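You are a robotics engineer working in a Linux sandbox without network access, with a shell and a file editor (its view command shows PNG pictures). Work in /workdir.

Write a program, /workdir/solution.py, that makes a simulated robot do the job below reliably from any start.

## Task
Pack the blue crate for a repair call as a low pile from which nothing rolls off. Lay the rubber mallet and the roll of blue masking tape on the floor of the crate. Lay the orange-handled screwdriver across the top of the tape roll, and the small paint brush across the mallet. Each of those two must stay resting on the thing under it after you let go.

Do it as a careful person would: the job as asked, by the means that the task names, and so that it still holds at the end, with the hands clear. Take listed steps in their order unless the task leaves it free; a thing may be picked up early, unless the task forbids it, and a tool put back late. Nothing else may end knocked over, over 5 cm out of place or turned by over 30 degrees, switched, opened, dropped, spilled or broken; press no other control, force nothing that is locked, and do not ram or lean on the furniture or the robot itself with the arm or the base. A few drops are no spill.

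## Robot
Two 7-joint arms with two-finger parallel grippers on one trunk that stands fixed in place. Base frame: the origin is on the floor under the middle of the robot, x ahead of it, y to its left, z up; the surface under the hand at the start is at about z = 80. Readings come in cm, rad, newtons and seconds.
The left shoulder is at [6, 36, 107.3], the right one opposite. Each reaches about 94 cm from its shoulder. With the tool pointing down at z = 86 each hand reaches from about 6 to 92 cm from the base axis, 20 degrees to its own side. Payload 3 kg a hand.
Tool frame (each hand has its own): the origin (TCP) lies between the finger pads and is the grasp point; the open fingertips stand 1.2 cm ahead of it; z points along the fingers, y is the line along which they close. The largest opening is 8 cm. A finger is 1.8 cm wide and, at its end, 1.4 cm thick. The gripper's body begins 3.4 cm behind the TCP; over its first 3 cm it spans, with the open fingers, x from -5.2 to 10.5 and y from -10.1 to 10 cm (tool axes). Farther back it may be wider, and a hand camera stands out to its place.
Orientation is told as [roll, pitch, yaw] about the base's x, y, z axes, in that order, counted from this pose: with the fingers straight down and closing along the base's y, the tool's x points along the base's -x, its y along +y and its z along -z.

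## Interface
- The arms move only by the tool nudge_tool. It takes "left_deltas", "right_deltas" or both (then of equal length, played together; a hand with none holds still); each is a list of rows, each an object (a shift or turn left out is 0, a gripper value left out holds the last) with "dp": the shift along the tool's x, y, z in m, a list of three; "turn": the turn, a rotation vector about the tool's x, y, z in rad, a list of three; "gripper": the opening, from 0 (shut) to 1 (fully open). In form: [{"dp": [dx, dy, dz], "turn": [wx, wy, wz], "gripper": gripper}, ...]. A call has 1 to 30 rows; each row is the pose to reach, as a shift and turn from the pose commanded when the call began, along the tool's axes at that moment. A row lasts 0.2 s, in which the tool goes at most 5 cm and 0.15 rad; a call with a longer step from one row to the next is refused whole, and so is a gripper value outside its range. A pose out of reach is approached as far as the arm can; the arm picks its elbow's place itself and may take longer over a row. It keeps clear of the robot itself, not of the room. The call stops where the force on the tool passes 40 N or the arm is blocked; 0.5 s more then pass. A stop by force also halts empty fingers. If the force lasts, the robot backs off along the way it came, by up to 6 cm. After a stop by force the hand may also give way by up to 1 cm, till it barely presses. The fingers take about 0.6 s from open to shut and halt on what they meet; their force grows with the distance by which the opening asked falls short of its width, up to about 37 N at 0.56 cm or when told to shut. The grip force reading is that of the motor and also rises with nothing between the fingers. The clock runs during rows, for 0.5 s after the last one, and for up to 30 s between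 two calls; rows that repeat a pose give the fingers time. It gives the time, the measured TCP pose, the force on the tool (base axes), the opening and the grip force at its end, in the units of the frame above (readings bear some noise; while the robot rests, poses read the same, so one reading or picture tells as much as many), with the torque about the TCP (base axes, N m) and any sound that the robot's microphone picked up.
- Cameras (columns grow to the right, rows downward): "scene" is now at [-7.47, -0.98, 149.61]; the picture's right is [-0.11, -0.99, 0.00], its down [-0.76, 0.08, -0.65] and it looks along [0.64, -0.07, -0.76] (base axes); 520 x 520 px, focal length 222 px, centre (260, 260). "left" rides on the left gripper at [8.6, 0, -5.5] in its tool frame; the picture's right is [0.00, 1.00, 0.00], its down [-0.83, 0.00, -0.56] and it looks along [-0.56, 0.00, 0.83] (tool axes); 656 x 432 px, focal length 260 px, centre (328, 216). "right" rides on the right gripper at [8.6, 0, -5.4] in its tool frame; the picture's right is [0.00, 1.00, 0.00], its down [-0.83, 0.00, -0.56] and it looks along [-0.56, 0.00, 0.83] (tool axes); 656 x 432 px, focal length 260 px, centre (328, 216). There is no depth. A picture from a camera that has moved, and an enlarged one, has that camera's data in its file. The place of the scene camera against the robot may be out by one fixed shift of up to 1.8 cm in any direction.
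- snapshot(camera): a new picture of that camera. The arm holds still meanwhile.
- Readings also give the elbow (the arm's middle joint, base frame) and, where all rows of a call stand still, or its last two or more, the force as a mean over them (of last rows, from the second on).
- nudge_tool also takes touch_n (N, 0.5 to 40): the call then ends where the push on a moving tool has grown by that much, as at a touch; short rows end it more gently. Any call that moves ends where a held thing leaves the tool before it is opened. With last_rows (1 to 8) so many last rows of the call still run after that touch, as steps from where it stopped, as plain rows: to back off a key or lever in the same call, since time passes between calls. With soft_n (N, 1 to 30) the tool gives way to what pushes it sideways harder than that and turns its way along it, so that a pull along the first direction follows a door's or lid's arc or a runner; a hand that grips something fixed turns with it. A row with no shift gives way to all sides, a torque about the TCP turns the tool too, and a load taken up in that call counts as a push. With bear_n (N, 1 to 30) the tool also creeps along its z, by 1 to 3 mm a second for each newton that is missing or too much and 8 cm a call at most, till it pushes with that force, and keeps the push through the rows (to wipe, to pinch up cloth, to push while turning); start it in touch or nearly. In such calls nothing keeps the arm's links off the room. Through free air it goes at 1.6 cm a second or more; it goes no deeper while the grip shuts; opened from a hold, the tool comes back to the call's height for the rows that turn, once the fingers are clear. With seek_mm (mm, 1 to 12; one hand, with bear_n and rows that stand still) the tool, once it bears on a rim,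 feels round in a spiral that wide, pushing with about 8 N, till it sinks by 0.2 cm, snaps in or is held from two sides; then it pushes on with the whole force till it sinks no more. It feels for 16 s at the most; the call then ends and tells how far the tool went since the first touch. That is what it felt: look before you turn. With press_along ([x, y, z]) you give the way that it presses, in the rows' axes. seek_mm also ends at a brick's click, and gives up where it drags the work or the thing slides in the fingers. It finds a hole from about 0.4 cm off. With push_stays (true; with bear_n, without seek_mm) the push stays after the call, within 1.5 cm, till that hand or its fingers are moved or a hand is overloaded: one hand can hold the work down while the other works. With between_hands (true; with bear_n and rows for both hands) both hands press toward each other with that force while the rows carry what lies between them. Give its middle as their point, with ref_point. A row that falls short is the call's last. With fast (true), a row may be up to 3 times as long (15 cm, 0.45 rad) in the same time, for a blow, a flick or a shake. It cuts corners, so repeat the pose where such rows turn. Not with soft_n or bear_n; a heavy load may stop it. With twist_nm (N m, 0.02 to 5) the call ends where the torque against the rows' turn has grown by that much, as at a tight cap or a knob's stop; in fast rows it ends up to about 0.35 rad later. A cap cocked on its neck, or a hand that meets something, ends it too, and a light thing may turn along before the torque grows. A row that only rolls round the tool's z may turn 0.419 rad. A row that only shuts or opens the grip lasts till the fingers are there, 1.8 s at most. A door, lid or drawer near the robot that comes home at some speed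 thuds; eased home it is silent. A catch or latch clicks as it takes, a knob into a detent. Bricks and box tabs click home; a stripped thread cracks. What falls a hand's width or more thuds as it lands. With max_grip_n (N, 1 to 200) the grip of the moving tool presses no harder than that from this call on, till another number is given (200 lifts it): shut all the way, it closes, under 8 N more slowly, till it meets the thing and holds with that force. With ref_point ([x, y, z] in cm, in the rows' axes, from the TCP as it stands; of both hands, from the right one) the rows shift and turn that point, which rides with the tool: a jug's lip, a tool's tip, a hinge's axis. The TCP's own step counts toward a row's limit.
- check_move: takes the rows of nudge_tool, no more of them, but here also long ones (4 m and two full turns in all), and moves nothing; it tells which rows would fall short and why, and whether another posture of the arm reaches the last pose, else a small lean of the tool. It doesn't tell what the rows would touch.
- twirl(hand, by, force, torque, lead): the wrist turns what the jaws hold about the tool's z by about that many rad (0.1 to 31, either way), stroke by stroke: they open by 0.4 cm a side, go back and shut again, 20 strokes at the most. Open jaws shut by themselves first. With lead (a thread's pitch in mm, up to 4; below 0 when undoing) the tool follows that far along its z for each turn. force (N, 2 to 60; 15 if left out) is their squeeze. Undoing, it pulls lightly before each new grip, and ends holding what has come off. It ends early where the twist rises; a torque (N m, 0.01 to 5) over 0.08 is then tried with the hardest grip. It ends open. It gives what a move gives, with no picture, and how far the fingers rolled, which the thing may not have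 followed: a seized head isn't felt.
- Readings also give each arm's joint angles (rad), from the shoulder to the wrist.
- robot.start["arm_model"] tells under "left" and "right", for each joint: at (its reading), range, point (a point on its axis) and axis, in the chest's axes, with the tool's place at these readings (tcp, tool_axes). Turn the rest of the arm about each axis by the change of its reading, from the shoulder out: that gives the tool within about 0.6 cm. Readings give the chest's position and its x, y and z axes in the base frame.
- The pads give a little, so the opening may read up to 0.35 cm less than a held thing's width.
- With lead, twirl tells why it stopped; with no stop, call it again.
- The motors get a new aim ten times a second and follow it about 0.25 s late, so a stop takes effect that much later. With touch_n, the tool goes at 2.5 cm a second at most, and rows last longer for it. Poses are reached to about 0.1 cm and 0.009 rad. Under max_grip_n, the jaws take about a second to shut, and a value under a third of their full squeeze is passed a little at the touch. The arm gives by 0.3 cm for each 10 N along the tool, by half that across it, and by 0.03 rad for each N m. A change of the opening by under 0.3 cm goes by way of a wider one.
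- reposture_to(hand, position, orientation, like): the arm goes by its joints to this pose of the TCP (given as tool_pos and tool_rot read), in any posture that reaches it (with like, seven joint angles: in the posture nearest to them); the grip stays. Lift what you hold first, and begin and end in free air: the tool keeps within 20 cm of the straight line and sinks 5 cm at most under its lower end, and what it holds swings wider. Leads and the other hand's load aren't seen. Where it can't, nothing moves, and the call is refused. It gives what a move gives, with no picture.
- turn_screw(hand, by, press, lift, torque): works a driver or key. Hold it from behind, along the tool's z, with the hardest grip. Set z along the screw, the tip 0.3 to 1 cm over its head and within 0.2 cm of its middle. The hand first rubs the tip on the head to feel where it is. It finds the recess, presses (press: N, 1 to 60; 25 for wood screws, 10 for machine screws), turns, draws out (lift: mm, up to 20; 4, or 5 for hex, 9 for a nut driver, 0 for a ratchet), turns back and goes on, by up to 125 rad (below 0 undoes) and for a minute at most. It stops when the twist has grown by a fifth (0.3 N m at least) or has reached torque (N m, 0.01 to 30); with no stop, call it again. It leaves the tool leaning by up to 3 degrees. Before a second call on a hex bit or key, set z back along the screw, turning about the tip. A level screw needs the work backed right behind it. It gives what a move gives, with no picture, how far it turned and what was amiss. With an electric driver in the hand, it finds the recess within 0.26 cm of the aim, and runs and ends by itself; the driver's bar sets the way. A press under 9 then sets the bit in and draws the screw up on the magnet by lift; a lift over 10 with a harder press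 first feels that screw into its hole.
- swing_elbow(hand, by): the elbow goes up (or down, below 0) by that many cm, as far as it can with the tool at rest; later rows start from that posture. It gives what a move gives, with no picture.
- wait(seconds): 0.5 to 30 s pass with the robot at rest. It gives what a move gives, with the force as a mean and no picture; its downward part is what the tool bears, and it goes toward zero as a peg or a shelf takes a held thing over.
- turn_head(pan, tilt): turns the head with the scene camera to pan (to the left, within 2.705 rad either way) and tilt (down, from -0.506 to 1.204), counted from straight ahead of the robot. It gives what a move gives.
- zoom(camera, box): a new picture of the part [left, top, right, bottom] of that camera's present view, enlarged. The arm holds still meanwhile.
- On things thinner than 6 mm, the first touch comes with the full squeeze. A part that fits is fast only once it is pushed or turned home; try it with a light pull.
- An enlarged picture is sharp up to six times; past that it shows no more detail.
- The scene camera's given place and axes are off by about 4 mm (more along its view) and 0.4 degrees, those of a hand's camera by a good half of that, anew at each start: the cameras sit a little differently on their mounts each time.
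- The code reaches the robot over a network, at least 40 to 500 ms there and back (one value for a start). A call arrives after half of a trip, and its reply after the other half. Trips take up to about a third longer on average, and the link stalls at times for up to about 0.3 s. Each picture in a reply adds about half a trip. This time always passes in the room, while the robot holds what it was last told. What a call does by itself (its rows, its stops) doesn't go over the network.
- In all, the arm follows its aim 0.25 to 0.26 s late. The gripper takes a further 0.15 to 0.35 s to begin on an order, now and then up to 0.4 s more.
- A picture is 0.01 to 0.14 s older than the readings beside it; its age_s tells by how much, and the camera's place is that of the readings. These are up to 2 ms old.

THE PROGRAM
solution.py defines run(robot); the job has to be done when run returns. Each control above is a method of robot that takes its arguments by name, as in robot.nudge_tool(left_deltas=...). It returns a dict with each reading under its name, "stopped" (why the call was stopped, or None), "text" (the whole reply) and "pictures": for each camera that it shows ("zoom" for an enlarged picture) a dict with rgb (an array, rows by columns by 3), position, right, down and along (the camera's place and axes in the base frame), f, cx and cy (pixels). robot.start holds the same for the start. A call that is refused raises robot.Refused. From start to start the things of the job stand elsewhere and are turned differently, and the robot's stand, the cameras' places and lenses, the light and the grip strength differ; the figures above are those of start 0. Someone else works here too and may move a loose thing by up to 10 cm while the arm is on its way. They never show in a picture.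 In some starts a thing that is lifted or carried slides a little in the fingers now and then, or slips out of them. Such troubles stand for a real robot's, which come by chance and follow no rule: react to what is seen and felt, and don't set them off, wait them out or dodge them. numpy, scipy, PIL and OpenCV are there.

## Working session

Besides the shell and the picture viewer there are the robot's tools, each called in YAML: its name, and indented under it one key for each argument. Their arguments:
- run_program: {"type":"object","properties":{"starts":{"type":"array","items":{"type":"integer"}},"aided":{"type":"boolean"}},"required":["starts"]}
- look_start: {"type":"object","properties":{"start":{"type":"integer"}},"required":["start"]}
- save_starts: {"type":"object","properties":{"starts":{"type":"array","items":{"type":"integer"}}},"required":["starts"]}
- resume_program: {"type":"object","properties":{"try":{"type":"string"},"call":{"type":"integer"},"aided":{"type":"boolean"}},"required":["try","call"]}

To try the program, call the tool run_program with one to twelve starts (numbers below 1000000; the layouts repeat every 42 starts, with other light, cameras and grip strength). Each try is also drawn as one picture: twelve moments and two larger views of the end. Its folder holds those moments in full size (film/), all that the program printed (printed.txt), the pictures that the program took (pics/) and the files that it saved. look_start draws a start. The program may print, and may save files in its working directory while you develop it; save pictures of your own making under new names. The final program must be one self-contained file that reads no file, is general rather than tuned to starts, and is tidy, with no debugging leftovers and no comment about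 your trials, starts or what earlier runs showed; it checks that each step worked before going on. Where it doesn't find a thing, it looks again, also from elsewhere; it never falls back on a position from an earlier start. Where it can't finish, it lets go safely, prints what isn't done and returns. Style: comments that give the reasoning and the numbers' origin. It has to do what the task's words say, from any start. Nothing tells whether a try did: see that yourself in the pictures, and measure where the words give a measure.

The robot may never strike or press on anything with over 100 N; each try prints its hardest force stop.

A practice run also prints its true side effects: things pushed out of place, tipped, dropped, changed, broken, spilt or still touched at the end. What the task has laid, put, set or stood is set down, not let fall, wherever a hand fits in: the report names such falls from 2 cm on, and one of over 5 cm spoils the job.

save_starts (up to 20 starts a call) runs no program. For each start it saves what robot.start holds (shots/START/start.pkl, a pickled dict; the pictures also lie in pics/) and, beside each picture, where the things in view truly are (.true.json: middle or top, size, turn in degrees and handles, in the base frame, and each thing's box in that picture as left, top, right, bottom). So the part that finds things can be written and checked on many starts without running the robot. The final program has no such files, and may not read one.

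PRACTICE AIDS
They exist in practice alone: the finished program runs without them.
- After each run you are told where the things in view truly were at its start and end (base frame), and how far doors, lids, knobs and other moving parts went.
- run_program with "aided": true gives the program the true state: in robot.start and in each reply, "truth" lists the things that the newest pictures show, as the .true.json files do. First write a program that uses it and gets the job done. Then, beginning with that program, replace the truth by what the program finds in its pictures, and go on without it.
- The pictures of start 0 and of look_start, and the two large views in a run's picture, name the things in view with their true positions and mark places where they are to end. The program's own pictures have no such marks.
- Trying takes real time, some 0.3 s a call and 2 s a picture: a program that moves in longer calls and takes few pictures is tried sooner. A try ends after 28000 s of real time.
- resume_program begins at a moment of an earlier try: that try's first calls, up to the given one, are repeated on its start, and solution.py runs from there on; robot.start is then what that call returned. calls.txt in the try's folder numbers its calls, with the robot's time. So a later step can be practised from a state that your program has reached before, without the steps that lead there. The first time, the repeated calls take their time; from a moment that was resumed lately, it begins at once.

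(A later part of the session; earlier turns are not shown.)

View /workdir/dev/o.png

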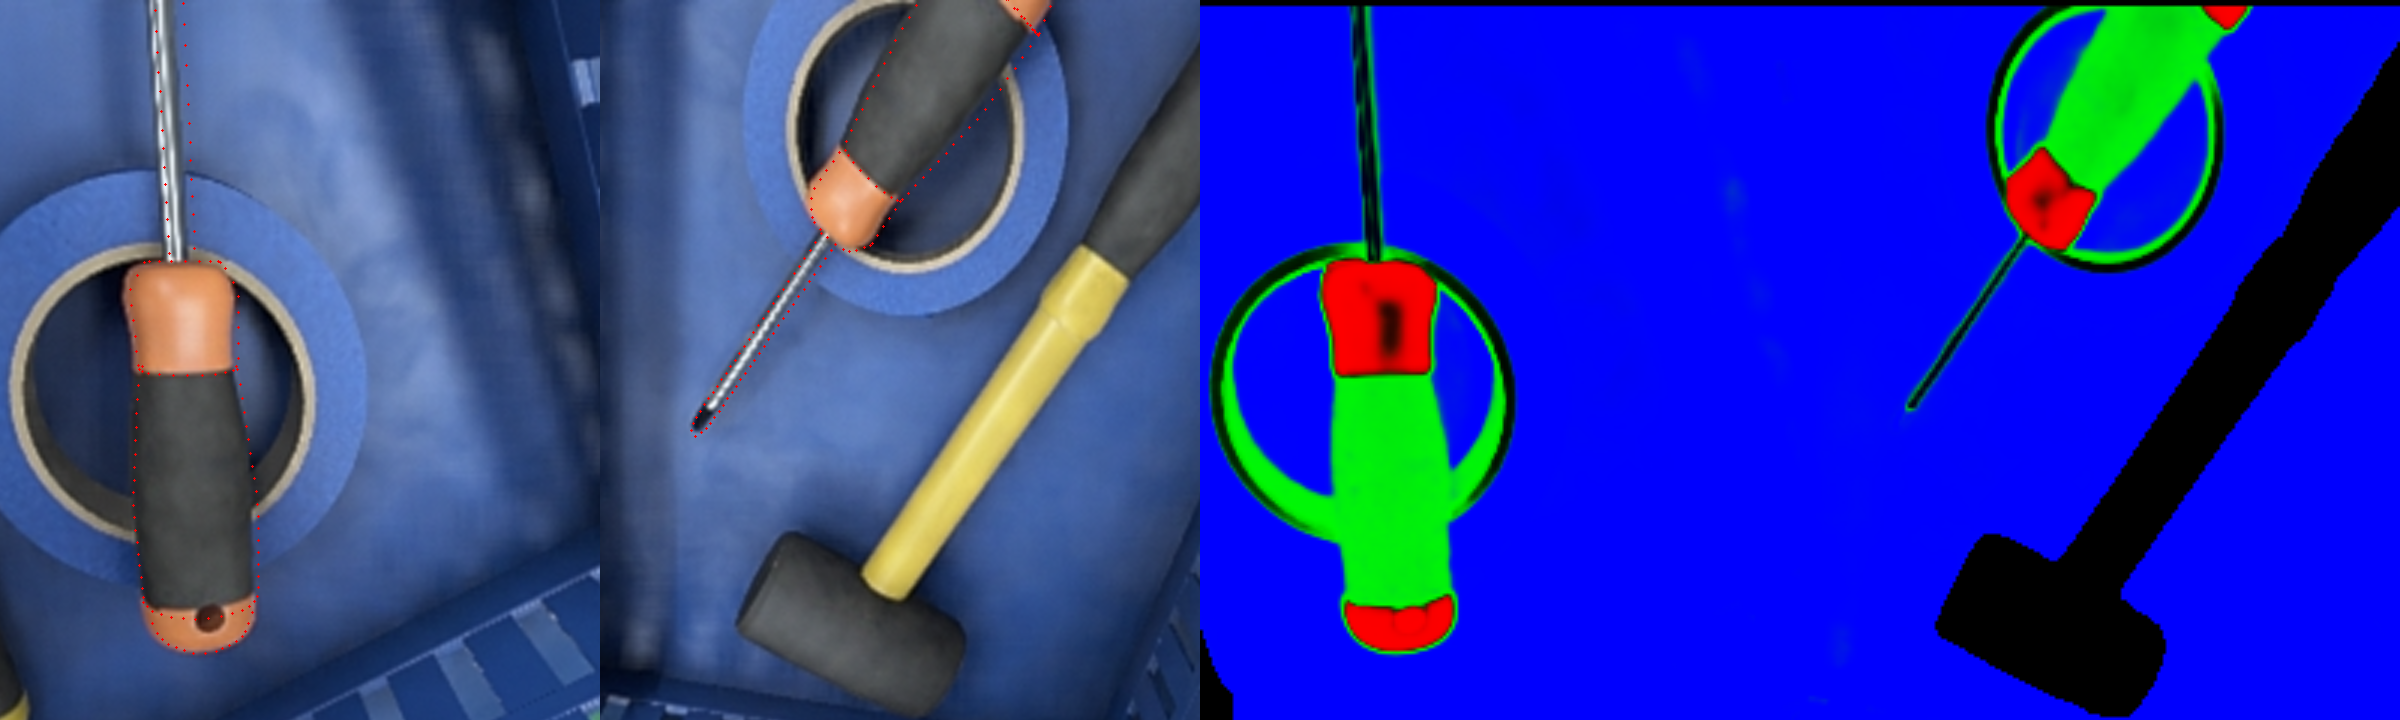

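```bash
cd /workdir/runs; for k in 0 1 5 8 9 14; do echo "== $k"; grep -E "gripped|held|slipped|left the tool|down " 013_start$k/log.txt | sed -E 's/stopped in row//; s/; the commanded pose is now the measured one//; s/ r-?[0-9.]+\)/)/; s/ tz[0-9.]+//' | awk '/gripped/{print; next} /held (mallet|tape|screw|brush)/{ if (c++%3==2 || 0) print; next} {c=0; print}' | cut -c1-120 | head -40; done | grep -v " down " | head -120
```

```text
== 0
[32 79s]  gripped 2.33 (-7.54,0.01,0.00 y-0.5 p3.3)
[41 100s]  held mallet (-6.74,0.34,-0.14 y-0.4 p2.4) open2.33 ERR s0.91 l0.30 y-0.2 tilt2
[59 135s]  gripped 1.61 (0.07,-4.66,-0.32 y0.3 p-0.1)
[69 160s]  held tape (-0.30,-4.36,-0.46 y0.1 p-2.8) open1.57 ERR s-0.14 l0.30 y0.0 tilt2
[88 203s]  gripped 3.27 (4.23,-0.02,-2.65 y-0.2 p29.4)
[97 223s]  held screwdriver (4.18,0.04,-2.72 y-0.7 p30.3) open3.24 ERR s-0.33 l0.08 y-0.3 tilt9
[137 304s]  gripped 3.48 (2.45,-0.05,-0.79 y180.0 p0.4)
[146 321s]  held brush (2.49,0.06,-1.13 y179.7 p-6.9) open3.47 ERR s-0.23 l-0.02 y-0.4 tilt4
== 1
[19 49s]  gripped 2.28 (-7.53,-0.12,0.15 y0.1 p3.5)
[43 101s]  gripped 2.26 (-7.38,-0.06,0.18 y0.1 p3.4)
[52 118s]  held mallet (-6.66,-0.18,0.30 y-0.1 p4.3) open2.26 ERR s0.85 l-0.12 y-0.1 tilt2
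[71 155s]  gripped 1.66 (0.06,-4.60,-0.31 y-0.1 p-0.1)
[96 206s]  gripped 1.57 (-0.21,4.73,-0.41 y-180.0 p-6.8)
[105 224s]  held tape (0.38,4.90,-0.70 y-179.4 p-6.7) open1.56 ERR s0.12 l-0.46 y0.0 tilt1
[123 257s]  gripped 3.26 (5.05,-0.08,0.31 y-0.2 p-4.4)
[132 274s]  held screwdriver (4.96,-0.15,0.25 y0.6 p-1.5) open3.26 ERR s-0.27 l-0.20 y-0.3 tilt10
[150 306s]  gripped 3.46 (-2.49,0.04,-0.87 y-0.2 p0.1)
[159 323s]  held brush (-2.55,-0.10,-0.72 y0.3 p1.4) open3.46 ERR s-0.11 l-0.15 y0.3 tilt1
== 5
[19 49s]  gripped 2.3 (-7.29,-0.20,1.87 y2.0 p16.9)
[28 67s]  held mallet (-5.57,0.09,1.30 y0.2 p15.3) open2.28 ERR s2.26 l0.05 y0.4 tilt4
[46 100s]  gripped 1.79 (-0.04,-4.71,-0.41 y-0.1 p6.7)
[55 118s]  held tape (0.20,-4.58,-0.47 y-0.1 p4.7) open1.79 ERR s0.19 l0.17 y0.0 tilt2
[87 187s]  gripped 3.27 (-6.98,0.02,-0.23 y179.9 p-4.4)
[88 188s] SETBACK the screwdriver slipped out of the fingers
[105 220s]  gripped 3.28 (6.98,0.08,-0.89 y0.1 p1.7)
[114 237s]  held screwdriver (7.47,0.12,0.03 y0.7 p-5.2) open3.28 ERR s0.24 l0.32 y3.0 tilt56
[133 271s]  gripped 2.98 (-4.97,-0.09,-0.44 y-179.8 p2.3)
[142 288s]  held screwdriver (-5.43,-0.02,-0.37 y179.9 p0.2) open2.98 ERR s0.46 l0.28 y3.1 tilt89
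[171 343s]  gripped 2.29 (-7.42,0.13,-0.85 y-0.5 p-3.6)
[180 358s]  held mallet (-6.05,0.07,-0.27 y-0.5 p-1.0) open2.29 ERR s1.78 l0.05 y-0.1 tilt4
[209 408s]  gripped 2.88 (-4.99,0.02,-1.48 y179.7 p9.2)
[218 423s]  held screwdriver (-5.29,0.00,0.78 y179.9 p-14.7) open2.92 ERR s0.36 l0.21 y0.9 tilt107
[247 473s]  gripped 2.91 (-4.97,-0.03,-1.46 y180.0 p9.2)
[256 487s]  held screwdriver (-5.34,-0.02,0.71 y-179.9 p-13.8) open2.91 ERR s0.39 l0.32 y1.7 tilt104
[274 521s]  gripped 3.49 (2.46,0.04,-0.85 y-179.7 p0.0)
[284 542s]  held brush (2.11,-0.02,-1.16 y-179.8 p-13.1) open3.47 ERR s0.33 l0.07 y0.5 tilt1
== 8
[19 49s]  gripped 2.3 (-7.30,0.02,-0.81 y0.1 p-3.6)
[29 74s]  held mallet (-7.42,0.07,-1.20 y-0.0 p-6.5) open2.3 ERR s0.08 l0.14 y-0.1 tilt1
[48 117s]  gripped 1.57 (0.03,-4.74,-0.07 y0.2 p-0.3)
[58 138s]  held tape (0.11,-4.68,-0.07 y0.2 p-1.1) open1.57 ERR s0.02 l0.10 y0.0 tilt1
[80 188s]  gripped 0.53 (1.68,0.14,-0.80 y179.6 p-11.6)
[104 231s]  gripped 3.28 (-4.98,-0.02,0.08 y-180.0 p-4.4)
[113 249s]  held screwdriver (-5.13,-0.01,-0.19 y-179.2 p-2.6) open3.21 ERR s0.09 l-0.10 y-0.1 tilt8
[131 283s]  gripped 3.45 (2.48,-0.03,-1.02 y-180.0 p-0.2)
[140 301s]  held brush (2.51,0.07,-1.37 y-179.9 p-5.5) open3.44 ERR s-0.08 l-0.07 y-0.6 tilt4
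== 9
[19 50s]  gripped 2.26 (-7.49,-0.14,0.11 y0.1 p3.6)
[43 103s]  gripped 2.29 (-6.18,-0.12,-0.67 y0.2 p-3.3)
[52 122s]  held mallet (-6.03,-0.20,-0.78 y0.3 p-4.9) open2.29 ERR s0.43 l-0.18 y-0.4 tilt1
[70 155s]  gripped 1.55 (0.01,-4.74,-0.35 y0.0 p-6.8)
[73 162s]    stop  8 (right hand): the held thing left the tool [61.65, 6.25, 104.03] [0.4, -0.8, 0.7]
[73 162s] SETBACK the tape slipped out of the fingers
[88 189s]  gripped 1.85 (0.03,-4.70,-0.22 y0.1 p-6.8)
[90 193s] SETBACK the tape slipped out of the fingers
[105 223s]  gripped 1.74 (0.08,-4.69,-0.38 y-0.3 p-6.7)
[115 249s]  held tape (0.01,-4.70,-0.37 y-0.4 p-7.3) open1.68 ERR s-0.07 l0.09 y0.0 tilt0
[133 284s]  gripped 0.47 (4.37,0.02,-1.54 y179.8 p-11.4)
[157 331s]  gripped 3.21 (-4.92,0.06,-0.38 y179.5 p2.4)
[166 351s]  held screwdriver (-4.94,-0.03,-0.54 y178.6 p4.5) open3.21 ERR s-0.11 l0.03 y-1.6 tilt7
== 14
[20 56s]  gripped 2.29 (-6.12,0.06,-0.66 y-0.2 p-3.3)
[22 59s]    stop  1 (left hand): the held thing left the tool [74.76, 22.35, 85.51] [-0.5, 0.6, 0.0]
[22 59s] SETBACK the mallet slipped out of the fingers
[43 112s]  gripped 2.3 (-6.28,-0.01,-0.60 y0.2 p-3.5)
[76 186s]  gripped 2.29 (-7.47,-0.09,1.09 y-0.1 p10.5)
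[85 206s]  held mallet (-9.04,0.04,1.16 y-0.3 p9.9) open2.29 ERR s-1.45 l0.02 y-0.4 tilt3
[104 244s]  gripped 1.88 (-0.04,-4.64,-0.54 y0.0 p20.9)
[111 263s]    stop  26 (left hand): the held thing left the tool [67.58, 18.43, 87.59] [-0.2, -0.4, -1.2]
[111 263s] SETBACK the tape slipped out of the fingers
[126 296s]  gripped 1.81 (0.04,-4.67,-0.44 y-0.1 p6.9)
[135 316s]  held tape (0.07,-4.61,-0.47 y-0.1 p5.6) open1.76 ERR s0.02 l0.05 y0.0 tilt1
[153 347s]  gripped 3.35 (6.00,0.09,-4.26 y-0.1 p29.6)
[162 364s]  held screwdriver (6.17,0.00,-5.09 y0.0 p35.1) open3.17 ERR s-0.31 l-0.24 y-1.7 tilt10
[188 416s]  gripped 3.5 (-2.47,0.07,-0.81 y-0.1 p0.1)
[190 421s]    stop  9 (right hand): the held thing left the tool [60.13, -44.08, 94.83] [-0.5, 0.4, 1.5]
[190 421s] SETBACK the brush slipped out of the fingers
[207 450s]  gripped 2.29 (-7.25,0.05,1.09 y-0.3 p10.6)
[216 466s]  held mallet (-6.39,0.00,0.85 y-0.3 p9.3) open2.29 ERR s1.22 l-0.01 y0.2 tilt2
[234 497s]  gripped 3.47 (-2.42,-0.07,-0.82 y-0.2 p0.1)
[243 516s]  held brush (-2.48,0.01,-0.85 y0.0 p-0.6) open3.47 ERR s-0.22 l-0.00 y-0.5 tilt1
```

```bash
cd /workdir/runs; grep -vE " crate | held |below|stop  " 013_start0/log.txt | cut -c1-170 | sed -n '5,22p;/ADVANCE brush/,$p' | head -44; echo; grep -vE " crate | held |below|stop  " 013_start8/log.txt | cut -c1-170 | sed -n '/ADVANCE screw/,/ADVANCE brush/p'
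```

```text
[9 13s] ADVANCE mallet
[10 32s] STROKE mallet left c3.0 (59.93,17.35,81.94 y-88.6 p-19.0 r-7.7) (56.60,20.68,81.94 y-88.6 p-19.0 r-7.7)
[13 37s]  see mallet True q0.84/0.74 n1 (66.07,20.28,82.08 y-179.2 p-1.4 r-0.2) ERR s-0.17 l-0.28 y0.8 tz82.9 tilt0
[16 44s]  see mallet True q0.75/0.62 n1 (66.05,20.34,82.04 y-179.2 p-2.6 r-0.2) ERR s-0.15 l-0.34 y0.8 tz82.9 tilt0
[19 54s]  ended (57.16,20.52,81.87 y-88.4 p-18.4 r-8.9)
[23 60s]  see mallet True q0.79/0.72 n1 (63.32,23.62,82.11 y-177.0 p-1.3 r-0.3) ERR s-0.13 l-0.22 y1.0 tz82.9 tilt0
[23 60s] ADVANCE mallet
[23 60s] PICK mallet left c4.0 o8.0 tilt8 (55.71,25.31,82.35 y-177.0 p-4.8 r6.6) at [7.5 0.  0.3] stop None
[26 67s]  see mallet True q0.83/0.64 n1 (63.19,23.11,82.09 y-177.0 p-1.2 r0.1) ERR s0.02 l0.29 y1.0 tz82.9 tilt0
[29 74s]  see mallet True q0.72/0.58 n1 (63.17,23.14,82.07 y-177.0 p-2.5 r-0.1) ERR s0.04 l0.26 y1.0 tz82.9 tilt0
[32 79s]  gripped 2.33 (-7.54,0.01,0.00 y-0.5 p3.3 r-6.7)
[43 104s]  down (66.39,-9.66,82.70 y-121.2 p-3.4 r-0.0) dz-0.37
[50 115s]  see mallet True q0.70/0.82 n1 (66.40,-8.77,82.56 y-119.2 p-1.0 r-0.2) ERR s0.17 l-0.14 y1.8 tz83.5 tilt0
[50 115s] ADVANCE tape
[50 115s] PICK tape left c0.1 o4.4 tilt0 (61.18,34.25,81.56 y65.9 p-0.0 r0.3) at [0.  4.7 0.3] stop None
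[53 122s]  see tape True q0.99/1.00 n1 (65.46,32.03,81.19 y146.6 p-0.4 r0.4) ERR s-0.17 l0.44 y0.0 tz81.2 tilt0
[56 129s]  see tape True q1.00/0.87 n1 (65.52,32.05,81.16 y153.1 p-0.5 r0.2) ERR s-0.15 l0.38 y0.0 tz81.2 tilt0
[59 135s]  gripped 1.61 (0.07,-4.66,-0.32 y0.3 p-0.1 r-0.1)
[106 238s] ADVANCE brush
[106 238s] STROKE brush right c1.2 (55.91,-32.08,81.88 y90.0 p-27.5 r0.0) (58.86,-39.20,81.88 y90.0 p-27.5 r0.0)
[109 246s]  see brush False q0.84/0.25 n1 (59.56,-35.00,80.60 y-171.8 p-0.2 r0.0) ERR s-0.19 l-0.18 y0.2 tz80.6 tilt0
[109 246s] SETBACK the brush is not where it was
[109 246s] ADVANCE brush
[109 246s] FIND brush
[115 254s]  see brush True q0.85/1.00 n6 (59.59,-35.09,80.61 y-172.0 p0.1 r0.1) ERR s-0.21 l-0.08 y0.0 tz80.6 tilt0
[115 254s] STROKE brush right c1.3 (55.82,-32.05,81.88 y90.0 p-27.5 r0.0) (58.76,-39.17,81.88 y90.0 p-27.5 r0.0)
[118 263s]  see brush True q0.84/0.27 n1 (59.56,-34.97,80.60 y-171.6 p-0.2 r-0.0) ERR s-0.19 l-0.20 y0.4 tz80.6 tilt0
[121 270s]  see brush True q0.83/0.99 n1 (59.50,-35.11,80.66 y-171.6 p-0.3 r-0.3) ERR s-0.11 l-0.07 y0.4 tz80.6 tilt0
[124 280s]  ended (58.71,-39.26,81.70 y89.9 p-27.6 r0.3)
[128 286s]  see brush True q0.88/0.53 n1 (62.40,-39.66,80.61 y-132.1 p0.5 r0.2) ERR s-0.10 l-0.09 y-0.1 tz80.6 tilt0
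[128 286s] ADVANCE brush
[128 286s] PICK brush right c3.5 o6.1 tilt1 (60.71,-41.52,81.47 y47.9 p-0.5 r-0.2) at [ 2.5 -0.   0.9] stop None
[131 290s]  see brush True q0.88/1.00 n1 (62.55,-39.64,80.61 y-131.8 p0.1 r0.0) ERR s-0.22 l0.01 y0.2 tz80.6 tilt0
[134 298s]  see brush True q0.87/1.00 n1 (62.56,-39.63,80.61 y-132.0 p-0.9 r0.0) ERR s-0.23 l0.01 y0.0 tz80.6 tilt0
[137 304s]  gripped 3.48 (2.45,-0.05,-0.79 y180.0 p0.4 r-0.2)
[148 325s]  down (65.00,-13.20,84.02 y150.8 p-0.1 r1.2) dz0.49
[149 325s]  crossing [1.08 3.88] true [0.64 4.77] (65.44,-13.55,84.10 y151.3 p2.1 r1.4)
[151 326s]  crossing [0.6  3.87] true [0.05 4.75] (65.05,-13.32,84.09 y151.7 p1.9 r1.3)
[153 327s]  crossing [0.48 3.92] true [-0.03  4.8 ] (64.91,-13.31,84.08 y151.7 p1.9 r1.1)
[160 337s]  see brush True q0.79/0.82 n1 (64.42,-12.82,84.22 y150.7 p8.8 r1.1) ERR s-0.29 l-0.14 y-0.3 tz84.4 tilt11
[160 337s] INSPECT
[164 344s]  see mallet True q0.78/0.80 n1 (66.54,-8.62,82.74 y-121.0 p-1.7 r-0.0) ERR s-0.04 l-0.09 y-0.0 tz83.5 tilt0
[164 344s]  see tape True q0.96/0.68 n1 (61.45,-0.21,81.86 y-111.1 p-0.8 r-0.2) ERR s-0.07 l-0.08 y0.0 tz81.8 tilt0
[164 344s]  see screwdriver True q0.56/0.98 n1 (59.16,2.19,84.08 y127.6 p9.8 r4.6) ERR s-0.33 l-0.07 y-1.4 tz84.0 tilt4

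[67 156s] ADVANCE screwdriver
[68 163s] PICK screwdriver right c8.8 o8.0 tilt7 (73.56,-43.97,81.66 y158.5 p-7.1 r-0.1) at [-1.3 -0.   0.3] stop None
[71 170s]  see screwdriver True q0.82/0.87 n1 (75.66,-42.86,81.30 y-21.6 p2.8 r-0.0) ERR s-0.07 l-0.20 y-0.6 tz81.5 tilt0
[71 170s] SETBACK there is less room for the hand at the screwdriver than it seemed
[71 170s] ADVANCE screwdriver
[71 170s] PICK screwdriver right c4.6 o3.2 tilt14 (77.38,-43.54,81.64 y158.4 p-14.3 r0.0) at [1.8 0.  0.4] stop (66.00,-48.00,81.30 y-21.6 p2.8 r-0.0)
[74 175s]  see screwdriver True q0.82/0.91 n1 (75.74,-42.82,81.30 y-21.4 p2.9 r0.0) ERR s-0.02 l-0.13 y-0.4 tz81.5 tilt0
[77 182s]  see screwdriver True q0.88/0.97 n1 (76.17,-42.97,81.25 y-21.7 p2.5 r0.0) ERR s0.44 l-0.12 y-0.7 tz81.5 tilt0
[80 188s]  gripped 0.53 (1.68,0.14,-0.80 y179.6 p-11.6 r-0.3)
[90 207s]  down (66.00,-48.00,81.30 y-21.6 p2.8 r4.6) dz0.39
[95 214s]  see screwdriver True q0.80/1.00 n1 (66.25,-48.26,81.29 y-20.7 p2.7 r0.0) ERR s-0.06 l0.02 y1.3 tz81.5 tilt22
[95 214s] ADVANCE screwdriver
[95 214s] PICK screwdriver right c0.5 o5.9 tilt7 (61.59,-46.49,81.72 y159.3 p-7.2 r-0.0) at [-5.   0.   0.2] stop None
[98 218s]  see screwdriver True q0.79/0.74 n1 (66.12,-48.23,81.31 y-20.7 p2.7 r-0.0) ERR s-0.20 l-0.00 y1.3 tz81.5 tilt22
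[101 225s]  see screwdriver True q0.89/0.72 n1 (66.23,-48.27,81.26 y-20.6 p1.8 r-0.0) ERR s-0.08 l0.01 y1.4 tz81.5 tilt22
[104 231s]  gripped 3.28 (-4.98,-0.02,0.08 y-180.0 p-4.4 r0.0)
[115 253s]  down (67.57,-8.45,84.04 y-90.0 p4.0 r-9.1) dz0.02
[122 263s]  see screwdriver True q0.69/0.88 n1 (68.06,-8.30,84.05 y-91.1 p6.0 r-9.0) ERR s-0.10 l-0.04 y-0.1 tz84.1 tilt4
[122 263s] ADVANCE brush
```

```bash
cd /workdir/dev; wc -l p*.py hook.py; cat p1_geom.py
```

```text
  211 p1_geom.py
  275 p2_vision.py
  429 p3_plan.py
  504 p4_job.py
   74 hook.py
 1493 total
"""Pack the crate: mallet and tape on its floor, screwdriver across the tape, brush across the mallet.

Lengths are in cm and angles in rad; a pose is a 4 x 4 matrix. Everything is found with the hand
cameras by fitting the things' shapes to the colours seen. Every carry is planned against the
arm's reach and the room, felt for with the wrist, and checked in a picture afterwards.
"""
import copy
import itertools
from collections import namedtuple

import cv2
import numpy as np
from scipy import ndimage
from scipy.spatial.transform import Rotation

# ------------------------------------------------------------------------------------ geometry

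TABLE_Z = 80.0
FLOOR_Z = 80.6                          # the crate's floor
RIM_Z = 95.0                            # the crate measures 40 x 30 x 15
RIM_OUTER = np.array([19.65, 14.75])    # half sizes of the rim's light top face, as pictured
RIM_INNER = np.array([18.7, 13.8])
DOWN = np.diag([-1.0, 1.0, -1.0, 1.0])  # the tool's axes at zero roll, pitch and yaw


def pose(x=0.0, y=0.0, z=0.0, yaw=0.0, pitch=0.0, roll=0.0):
    """One pose, or a stack of them if the arguments are arrays. Pitch lowers the +x end."""
    x, y, z, yaw, pitch, roll = np.broadcast_arrays(x, y, z, yaw, pitch, roll)
    out = np.tile(np.eye(4), (x.size, 1, 1))
    out[:, :3, :3] = Rotation.from_euler('xyz', np.c_[roll.ravel(), pitch.ravel(), yaw.ravel()]).as_matrix()
    out[:, :3, 3] = np.c_[x.ravel(), y.ravel(), z.ravel()]
    return out.reshape(x.shape + (4, 4))


def combos(*values):
    """All combinations of the values, as one array for each argument."""
    return [v.ravel() for v in np.meshgrid(*values, indexing='ij')]


def inverse(frame):
    return np.linalg.inv(frame)


def apply(frame, points):
    """Points (M, 3) given in the frame, or in each of a stack of frames, in the outer frame."""
    return np.asarray(points, float) @ np.swapaxes(frame[..., :3, :3], -1, -2) + frame[..., None, :3, 3]


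def shifted(frame, shift):
    out = frame.copy()
    out[..., :3, 3] += shift
    return out


def raised(frame, height):
    return shifted(frame, (0, 0, height))


def unit(v):
    return v / np.maximum(np.linalg.norm(v, axis=-1, keepdims=True), 1e-9)


def wrap(angle):
    return (angle + np.pi) % (2 * np.pi) - np.pi


def yaw_of(frame):
    return np.arctan2(frame[..., 1, 0], frame[..., 0, 0])


def tilt_of(frame):
    return np.arccos(np.clip(np.abs(frame[..., 2, 2]), 0, 1))


def gap(a, b):
    """Level distance between two poses."""
    return np.linalg.norm(a[..., :2, 3] - b[..., :2, 3], axis=-1)


def angle_between(a, b):
    return np.arccos(np.clip((np.sum(a[..., :3, :3] * b[..., :3, :3], axis=(-1, -2)) - 1) / 2, -1, 1))


def blend(a, b, shares):
    """Poses on the straight way from a to b."""
    out = np.tile(a, (len(shares), 1, 1))
    turn = Rotation.from_matrix(a[:3, :3].T @ b[:3, :3]).as_rotvec()
    out[:, :3, :3] = a[:3, :3] @ Rotation.from_rotvec(np.outer(shares, turn)).as_matrix()
    return shifted(out, np.outer(shares, b[:3, 3] - a[:3, 3]))


def corners(xs, ys, zs):
    return np.array(list(itertools.product(xs, ys, zs)), float)


# -------------------------------------------------------------------------------------- things

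# BACK is the blue of table and crate, SOLID any other colour, SHINY whatever bare metal may mirror.
BACK, DARK, PALE, YELLOW, ORANGE, SOLID, SHINY, ANY = range(8)


def rod(*stations, half_thickness=None):
    """Corner points of a convex piece along x from (x, half width) pairs; round unless flattened."""
    angles = np.arange(16) * np.pi / 8
    return np.array([(x, w * np.cos(a), (half_thickness or w) * np.sin(a)) for x, w in stations for a in angles])


def disc(radius, z):
    angles = np.arange(36) * np.pi / 18
    return np.c_[radius * np.cos(angles), radius * np.sin(angles), np.full(36, z)]


class Thing:
    """A thing of the job: its shape and colours, measured in enlarged pictures, and where it is.

    Its frame sits on its long axis at half its length, with x toward the head, tip or bristles.
    """
    name = ''
    pieces = ()        # (colour, corner points) of convex pieces
    key = 0.0          # x of a boldly coloured spot on the axis, from which a search starts
    height = 0.0       # of the frame over a flat surface that the thing lies on
    pitch = 0.0        # with which it lies there
    bars = ()          # its plan as round-ended bars: (one end, other end, radius, top)
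    bulky = 0          # so many of the first bars are in the way even of the hand that holds it
    holds = ()         # (x, y, z, yaw of the hand, width, cost); no cost: fit for dragging only
    rolls = (0.0,)     # sideways leans of the hand with which it can be held
    same = pose()[None]  # turns that leave it as it is
    spots = ()         # (x, y, top) where a fingertip may stroke it
    stroke_n = 4.0     # press with which the pads' friction drags it
    touch_n = 3.0      # push that tells that it is down

    def __init__(self):
        self.pose = None
        self.support = None  # the thing that it is to rest on
        centres = [np.linspace(a, b, int(np.hypot(*np.subtract(a, b)) / 1.5) + 2) for a, b, _, _ in self.bars]
        self.balls = np.pad(np.concatenate(centres), ((0, 0), (0, 1)))
        self.radii = np.concatenate([np.full(len(c), bar[2]) for c, bar in zip(centres, self.bars)])

    def lying(self, x, y, yaw, surface=TABLE_Z):
        return pose(x, y, surface + self.height, yaw, self.pitch)

    def heading(self, where):
        return yaw_of(where)

    def moved_from(self, before):
        """The level shift and turn that lead from an earlier pose to the present one."""
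        return (pose(*self.pose[:2, 3], 0, self.heading(self.pose))
                @ inverse(pose(*before[:2, 3], 0, self.heading(before))))


class Mallet(Thing):
    name = 'mallet'
    pieces = ((DARK, rod((-5.05, 2.5), (-4.6, 2.8), (0, 2.9), (4.6, 2.8), (5.05, 2.5))[:, [1, 0, 2]] + [13.1, 0, 0]),
              *((colour, rod(*stations) * [1, 1, 0.8]) for colour, *stations in (  # the handle is oval
                  (YELLOW, (-2.8, 1.2), (10.25, 1.2)),
                  (YELLOW, (-6.4, 1.35), (-4.0, 1.42), (-2.8, 1.2)),
                  (DARK, (-15.0, 1.6), (-6.4, 1.4)),
                  (ANY, (-15.95, 1.2), (-15.0, 1.6)))))
    key, height, pitch = 3.0, 2.1, -0.06
    bars = (((11.7, -3.8), (11.7, 3.8), 1.5, 2.6), ((14.5, -3.8), (14.5, 3.8), 1.5, 2.6), ((-14.5, 0), (10, 0), 1.5, 1.3))
    bulky = 2
    # Its weight acts at x = 8.6, so it is held by the shaft next to the head, best with the camera
    # over the handle. Beside a wall it can still be dragged by the head.
    holds = ((7.5, 0, 0.3, 0, 2.4, 0.0), (6.2, 0, 0.3, 0, 2.4, 0.7), (7.5, 0, 0.3, np.pi, 2.4, 1.5), (6.2, 0, 0.3, np.pi, 2.4, 2.0),
             *((13.1, y, 0.5, yaw, 5.7, None) for y in (-3.2, 3.2) for yaw in (-np.pi / 2, np.pi / 2)))
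    rolls = (-0.24, -0.12, 0.0, 0.12, 0.24)
    spots, stroke_n = ((7.5, 0, 1.2),), 10.0


class Tape(Thing):
    name = 'tape'
    # The tape is as blue as the table, so only the top of its card core is looked for.
    pieces = ((ANY, disc(3.8, 1.3)), (SOLID, disc(4.15, 1.25)))
    key, height = 3.97, 1.25
    bars = (((0, 0), (0, 0), 5.6, 1.25),)
    holds = ((0, 4.7, 0.3, 0, 1.8, 0.0), (0, 4.7, 0.3, np.pi, 1.8, 0.0))  # too wide to span: pinched by its wall
    same = pose(yaw=np.arange(24) * np.pi / 12)
    spots = tuple((x, y, 1.25) for x, y, _ in disc(4.7, 0)[::3])

    def heading(self, where):
        return 0.0


class Screwdriver(Thing):
    name = 'screwdriver'
    pieces = ((ORANGE, rod((-10.2, 0.6), (-9.7, 1.3), (-8.6, 1.65))),
              (DARK, rod((-8.6, 1.65), (-6.0, 1.7), (-2.4, 1.25))),
              (ORANGE, rod((-2.4, 1.25), (-0.6, 1.3), (0.0, 0.9))),
              (SOLID, rod((0.0, 0.3), (9.5, 0.3), (10.2, 0.1))))
    key, height, pitch = -5.5, 1.3, 0.04
    bars = (((-8.6, 0), (-1.5, 0), 1.7, 1.7), ((0, 0), (10, 0), 0.3, 0.3))
    holds = tuple((x, 0, z, yaw, width, cost) for yaw in (0, np.pi) for x, z, width, cost in (
        (-5.0, 0.2, 3.3, 0.0), (-7.0, 0.2, 3.3, 1.5), (-1.3, 0.3, 2.6, 1.5),
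        (1.8, 0.3, 0.6, None), (4.5, 0.4, 0.6, 4.0), (7.5, 0.5, 0.6, 6.0)))
    same = pose(roll=np.linspace(-0.24, 0.24, 7))
    spots = ((-4.5, 0, 1.55), (-7.0, 0, 1.6))


class Brush(Thing):
    name = 'brush'
    pieces = ((PALE, rod((-7.7, 0.25), (-7.2, 0.78), (-5.8, 1.04), (-2.2, 0.72), half_thickness=0.45)),
              (PALE, rod((-2.2, 0.68), (-0.1, 1.42), (1.25, 1.68), half_thickness=0.45)),
              (SHINY, rod((1.25, 1.72), (3.9, 1.72), half_thickness=0.55)),
              (DARK, rod((3.9, 1.7), (7.6, 1.8), half_thickness=0.5)))
    key, height = 5.7, 0.6
    bars = (((-6.7, 0), (0, 0), 1.0, 0.6), ((1.0, 0), (6.3, 0), 1.85, 0.6))
    holds = tuple((x, 0, 0.85, yaw, width, cost) for yaw in (0, np.pi)
                  for x, width, cost in ((2.5, 3.5, 0.0), (-5.2, 2.0, 3.0)))
    spots, touch_n = ((0.5, 0, 0.5), (2.5, 0, 0.6)), 1.5
```

```bash
cd /workdir/dev; cat p2_vision.py
```

```text
# -------------------------------------------------------------------------------------- vision

def soft(value, width):
    return 0.5 + 0.5 * np.tanh(value / width)


class View:
    """A hand camera's picture as soft colour classes, with the hand itself masked out."""

    def __init__(self, picture, tool, opening):
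        self.eye = np.array(picture['position'], float)
        self.axes = np.array([picture['right'], picture['down'], picture['along']], float)
        self.f = picture['f']
        self.centre = np.array([picture['cx'], picture['cy']]) - 0.5  # array indices are pixel middles
        rgb = cv2.GaussianBlur(np.asarray(picture['rgb'], np.float32), (0, 0), 0.6)
        r, g, b = cv2.split(rgb)
        self.shade = np.log(g + 10)
        # Warmth reads about -0.3 on blue (and on the green floor, by the second term), 0 on black,
        # 0.15 on wood and 0.3 on yellow and orange, whatever the brightness; limits lie halfway.
        green = np.maximum(0, g - np.maximum(r, b)) / (g + 10)
        warmth = (r - b) / (r + b + 20) - green
        solid = soft(warmth + 0.12, 0.07)
        self.blue = (1 - solid) * (green < 0.05) * soft(b - 75, 15)  # lit blue: table, crate and tape
        light = np.maximum(soft(g - 135, 30), soft(warmth - 0.13, 0.05))
        vivid = soft(warmth - 0.18, 0.06)
        red = soft((r - g) / (r + g + 20) - 0.11, 0.04)
        self.classes = np.stack([1 - solid, solid * (1 - light), solid * light,
                                 vivid * (1 - red), vivid * red, solid, soft(0.09 - warmth, 0.06), 0.5 + 0 * solid])
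        a = opening / 2
        finger = np.r_[corners((-1.05, 1.05), (a - 0.15, a + 1.6), (1.35, -0.8)),
                       corners((-1.4, 1.4), (a + 0.1, a + 3.1), (-3.6,))]
        mask = np.ones(r.shape, np.uint8)
        for piece in (finger, finger * [1, -1, 1], corners((-5.2, 2.3), (-10.1, 10.1), (-3.4,))):
            hull = cv2.convexHull(self.project(apply(tool, piece)).astype(np.int32))
            cv2.fillConvexPoly(mask, hull, 0)
        mask[[0, 1, -2, -1], :] = mask[:, [0, 1, -2, -1]] = 0  # what falls outside is clipped to the border
        self.open = mask.astype(np.float32)

    def project(self, points):
        q = (points - self.eye) @ self.axes.T
        return self.centre + self.f * q[..., :2] / np.maximum(q[..., 2:], 1e-3)

    def pixels(self, points):
        """Row and column for each point, kept inside the picture."""
        at = self.project(points)
        return np.clip(at[..., 1], 0, self.open.shape[0] - 1), np.clip(at[..., 0], 0, self.open.shape[1] - 1)

    def sample(self, image, points):
        """The image, and whether the room is in view there, at a grid of points."""
        row, col = (v.astype(np.float32) for v in self.pixels(points))
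        return cv2.remap(image, col, row, cv2.INTER_LINEAR), cv2.remap(self.open, col, row, cv2.INTER_LINEAR) > 0.99


class Outline:
    """The borders between a thing's colours as seen from `eye`, all in the thing's frame."""

    def __init__(self, thing, eye, spacing=0.35):
        self.eye = eye
        self.cones = []  # nearest piece last, so that it covers the others
        points, normals, inside = [], [], []
        for colour, piece in sorted(thing.pieces, key=lambda p: -np.linalg.norm(p[1].mean(0) - eye)):
            ahead = unit(piece.mean(0) - eye)
            side = unit(np.cross(ahead, [0.6, 0.8, 0.05]))
            rays = piece - eye
            flat = rays @ np.array([side, np.cross(ahead, side)]).T / np.maximum(rays @ ahead, 0.1)[:, None]
            start = piece[cv2.convexHull(flat.astype(np.float32), returnPoints=False)[:, 0]]
            end = np.roll(start, -1, axis=0)
            planes = unit(np.cross(start - eye, end - eye))
            planes *= -np.sign(planes @ ahead)[:, None]
            self.cones.append((colour, planes))
            walked = np.r_[0, np.cumsum(np.linalg.norm(end - start, axis=1))]
            along = np.arange(spacing / 2, walked[-1], spacing)
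            edge = np.searchsorted(walked, along) - 1
            points.append(start[edge] + unit(end - start)[edge] * (along - walked[edge])[:, None])
            normals.append(planes[edge])
            inside.append(np.full(len(edge), colour))
        points, normals, inside = map(np.concatenate, (points, normals, inside))
        outside = self.colour_at(points + 0.15 * normals)
        keep = (self.colour_at(points - 0.15 * normals) == inside) & (outside != inside)
        keep &= (inside != ANY) & (outside != ANY) & (inside != SHINY) & ((inside != SOLID) | (outside == BACK))
        self.points, self.normals, self.inside, self.outside = points[keep], normals[keep], inside[keep], outside[keep]

    def colour_at(self, points):
        colour = np.full(len(points), BACK)
        for piece_colour, planes in self.cones:
            colour[((points - self.eye) @ planes.T).max(1) < 0] = piece_colour
        return colour

    def probes(self, stride):
        """Points on both sides of the borders, the colour due at each, and weights that sum to 1."""
        points = np.concatenate([(self.points + d * self.normals)[k % stride::stride]
                                 for k, d in enumerate((-0.7, -0.17, 0.35, 0.8))])
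        colour = self.colour_at(points)
        points, colour = points[colour != ANY], colour[colour != ANY]
        weight = 1 / np.sqrt(np.bincount(colour)[colour])  # small coloured parts tell the most
        back = (colour == BACK) | (colour == SHINY)
        weight[back] *= weight[~back].sum() / weight[back].sum()  # so that bare table scores nothing
        return points, colour, weight / weight.sum()


def agreement(view, poses, probes):
    """For each pose: how well the colours fit (-1 to 1; unseen probes add 0) and the share in view."""
    points, colour, weight = probes
    scores, shares = [], []
    for chunk in np.array_split(poses, len(poses) // 1500 + 1):
        row, col = (np.rint(v).astype(np.intp) for v in view.pixels(apply(chunk, points)))
        seen = view.open[row, col]
        scores.append((seen * (2 * view.classes[colour, row, col] - 1)) @ weight)
        shares.append(seen @ weight)
    return np.concatenate(scores), np.concatenate(shares)


def outline_in(view, thing, where):
    return Outline(thing, apply(inverse(where), [view.eye])[0])


Fit = namedtuple('Fit', 'pose quality share')  # how well the part in view fits (up to 1); the share in view


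def fit_of(views, thing, where):
    score, share = np.sum([agreement(view, where[None], outline_in(view, thing, where).probes(1)) for view in views], axis=(0, 2))
    return Fit(where, score / max(share, 1e-3), share / len(views))


def without(view, things):
    """The view with those of the things masked out that it does show where they are thought to be."""
    cover = np.zeros(view.open.shape, np.uint8)
    for thing in things:
        if fit_of([view], thing, thing.pose).quality > 0.25:
            for _, piece in thing.pieces:
                points = apply(thing.pose, piece)
                hull = cv2.convexHull(view.project(points).astype(np.int32))
                margin = 0.6 * view.f / np.linalg.norm(points.mean(0) - view.eye)  # for the pose's error
                cv2.polylines(cv2.fillConvexPoly(cover, hull, 1), [hull], True, 1, int(2 * margin) + 1)
    masked = copy.copy(view)
    masked.open = view.open * (1 - cv2.dilate(cover * (view.classes[SOLID] > 0.4), np.ones((3, 3))))
    return masked


def border_misses(view, thing, where, reach):
    """Points and normals of the outline, how far the nearest colour border is from each, and weights."""
    outline = outline_in(view, thing, where)
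    offsets = np.arange(-reach - 0.3, reach + 0.31, 0.05)
    row, col = view.pixels(apply(where, outline.points[:, None] + offsets[:, None] * outline.normals[:, None]))
    inner, outer = (ndimage.map_coordinates(view.classes, [colour[:, None] + 0 * row, row, col], order=1)
                    for colour in (outline.inside, outline.outside))
    seen = ndimage.minimum_filter1d(view.open[row.astype(np.intp), col.astype(np.intp)], 9, axis=1)
    step = -seen * ndimage.gaussian_filter1d(inner - outer, 2.0, order=1, axis=1)
    peak = np.argmax(step * np.exp(-0.5 * (offsets / reach) ** 2), axis=1)
    near = np.maximum(step, 0) * (np.abs(offsets - offsets[peak, None]) < 0.26)
    miss = near ** 2 @ offsets / ((near ** 2).sum(1) + 1e-9)
    # A clean border sums to 2. Neighbouring points share their errors, so each counts as good to 0.25 cm.
    weight = seen[:, len(offsets) // 2] * (near.sum(1) / 2 / 0.25) ** 2
    return outline.points, outline.normals, miss, weight


def refine(views, thing, where, prior, spread, pivot=(0.0, 0.0, 0.0)):
    """Slide the outline onto the colour borders near it (least squares, stray borders weighted down).

    `spread` tells how far the pose may be from `prior`: along, then about, the thing's x, y and z
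    at its point `pivot`.
    """
    stiffness, centre = np.diag(np.asarray(spread, float) ** -2), pose(*pivot)
    for reach in (1.2, 0.8, 0.5, 0.5, 0.3, 0.3):
        borders = [border_misses(view, thing, where, reach) for view in views]
        points, normals, miss, trust = map(np.concatenate, zip(*borders))
        slope = np.c_[normals, np.cross(points - pivot, normals)]
        off = inverse(prior @ centre) @ where @ centre
        off = np.r_[off[:3, 3], Rotation.from_matrix(off[:3, :3]).as_rotvec()]
        move = np.zeros(6)
        for scale in (reach / 2, reach / 3, reach / 4):
            weighted = slope.T * trust / (1 + ((miss - slope @ move) / scale) ** 2)
            move = np.linalg.solve(weighted @ slope + stiffness, weighted @ miss - stiffness @ off)
        where = where @ centre @ pose(*move[:3], *move[:2:-1]) @ inverse(centre)
    return fit_of(views, thing, where)


def merit(fit):
    return fit.quality * np.sqrt(fit.share)


def likeliest(views, thing, poses, count, about=None):
    """The few poses, not alike, that fit the colours best. The outline is that of the pose `about`
    which they lie around, or else that from above."""
    score = 0
    for view in views:
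        outline = Outline(thing, np.array([0, 0, 60.0])) if about is None else outline_in(view, thing, about)
        score = score + agreement(view, poses, outline.probes(4))[0]
    best = []
    for _ in range(count):
        best.append(poses[np.argmax(score)])
        score[(gap(poses, best[-1]) < 1.5) & (angle_between(poses, best[-1]) < 0.25)] = -np.inf
    return best


def lying_at(view, thing, spots):
    """All ways in which the thing could lie flat with its key spot over one of the spots that is not blue."""
    solid, seen = view.sample(view.classes[SOLID], spots[None] + [0, 0, thing.height + 1.0])
    spots = spots[seen[0] & (solid[0] > 0.3)]
    index, yaw = combos(np.arange(len(spots)), np.arange(60) * np.pi / 30)
    x, y, z = spots[index].T
    return thing.lying(x - thing.key * np.cos(yaw), y - thing.key * np.sin(yaw), yaw, z) if len(x) else ()


def rim_scores(view, centre, yaw, span, cell):
    """How well the rim's eight edges fit changes of shade, for crate centres on a square grid."""
    margin = int(round(span / cell))
    half = np.rint((RIM_OUTER + 1.0) / cell).astype(int) + margin
    u, v = np.meshgrid(*(np.arange(-h, h + 1) * cell for h in half), indexing='ij')
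    points = apply(pose(*centre, RIM_Z, yaw), np.stack([u, v, 0 * u], -1))
    values, seen = view.sample(np.dstack([view.shade, view.blue]), points)
    lag = max(1, int(round(0.2 / cell)))
    total = 0
    for axis in (0, 1):
        shade, blue, known = (np.swapaxes(m, 0, axis) for m in (values[..., 0], values[..., 1], seen))
        rise = (np.roll(shade, -lag, 0) - np.roll(shade, lag, 0)) * np.roll(known, -lag, 0) * np.roll(known, lag, 0)
        # Averaging along the wall keeps long straight edges and wipes out slots and clutter.
        rise = np.tanh(ndimage.uniform_filter1d(rise, int(3 / cell), axis=1) / 0.25)
        length = int(2 * RIM_INNER[1 - axis] / cell) | 1
        window = slice(half[1 - axis] - margin, half[1 - axis] + margin + 1)
        signed, plain, foreign = (ndimage.uniform_filter1d(m, length, axis=1)[:, window]
                                  for m in (rise, np.abs(rise), known * (1 - blue)))
        rows = half[axis] + np.arange(-margin, margin + 1)
        score = 0
        for side in (-1, 1):
            outer, inner = side * RIM_OUTER[axis] / cell, side * RIM_INNER[axis] / cell
            # The rim is blue and faces the light, so it is mostly brighter than what lies beside it.
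            for line, offset in ((0.3 * plain - 0.7 * side * signed, outer), (0.3 * plain + 0.7 * side * signed, inner),
                                 (-1.5 * foreign, (outer + inner) / 2)):
                score = score + ndimage.shift(line, (-offset, 0), order=1)[rows]
        total = total + np.swapaxes(score, 0, axis)
    return total / 8


def fit_crate(views, about, turns, span, cell, loyalty=0.0):
    """The crate's best pose within `span` and these turns of the pose `about`, and its score.

    `loyalty` is the score that a move of 1 cm must gain; it holds what the views leave open.
    """
    best = (about, -np.inf)
    for turn in turns:
        score = sum(rim_scores(view, about[:2, 3], yaw_of(about) + turn, span, cell) for view in views)
        u, v = np.meshgrid(*[(np.arange(len(score)) - len(score) // 2) * cell] * 2, indexing='ij')
        score = score - loyalty * (u ** 2 + v ** 2 + (15 * turn) ** 2)
        if score.max() > best[1]:
            best = (about @ pose(yaw=turn) @ pose(u.flat[score.argmax()], v.flat[score.argmax()]), score.max())
    return best


def measure_table(left, right):
    """The table's near, right and left edge and the pile's front and right end, from two high views."""
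    xs, ys = np.arange(35, 125, 0.5), np.arange(-80, 70, 0.5)
    points = np.stack([*np.meshgrid(xs, ys, indexing='ij'), np.full((len(xs), len(ys)), TABLE_Z)], -1)

    def profile(view, image, x_range, y_range, axis):
        """The mean of the image along a strip of the table, for each x (axis 0) or y (axis 1)."""
        value, seen = view.sample(image, points)
        seen &= ((points[..., :2] >= [x_range[0], y_range[0]]) & (points[..., :2] <= [x_range[1], y_range[1]])).all(-1)
        return (value * seen).sum(1 - axis) / np.maximum(seen.sum(1 - axis), 1)

    def onset(values, places, depth):
        """Where the values step up and stay up for `depth` cm."""
        n = int(2 * depth)
        sums = np.r_[0, np.cumsum(np.r_[np.zeros(n), values, np.zeros(n)])]
        return places[np.argmax((sums[2 * n:] - 2 * sums[n:-n] + sums[:-2 * n])[:len(values)])]

    y_left = onset(profile(left, left.blue, (58, 90), (0, 70), 1)[::-1], ys[::-1], 8)
    y_right = onset(profile(right, right.blue, (58, 90), (-80, -20), 1), ys, 8)
    near = onset(profile(left, left.blue, (35, 80), (y_left - 14, y_left - 2), 0)
                 + profile(right, right.blue, (35, 80), (y_right + 2, y_right + 14), 0), xs, 8)
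    front = onset(profile(left, 1 - left.blue, (85, 125), (y_left - 35, y_left - 8), 0), xs, 12)
    end = onset(profile(right, 1 - right.blue, (front + 1, front + 9), (y_right + 2, y_right + 45), 1), ys, 8)
    return near, y_right, y_left, front - 1.0, end - 1.0  # the pile's round parts bulge by about 1 cm
```

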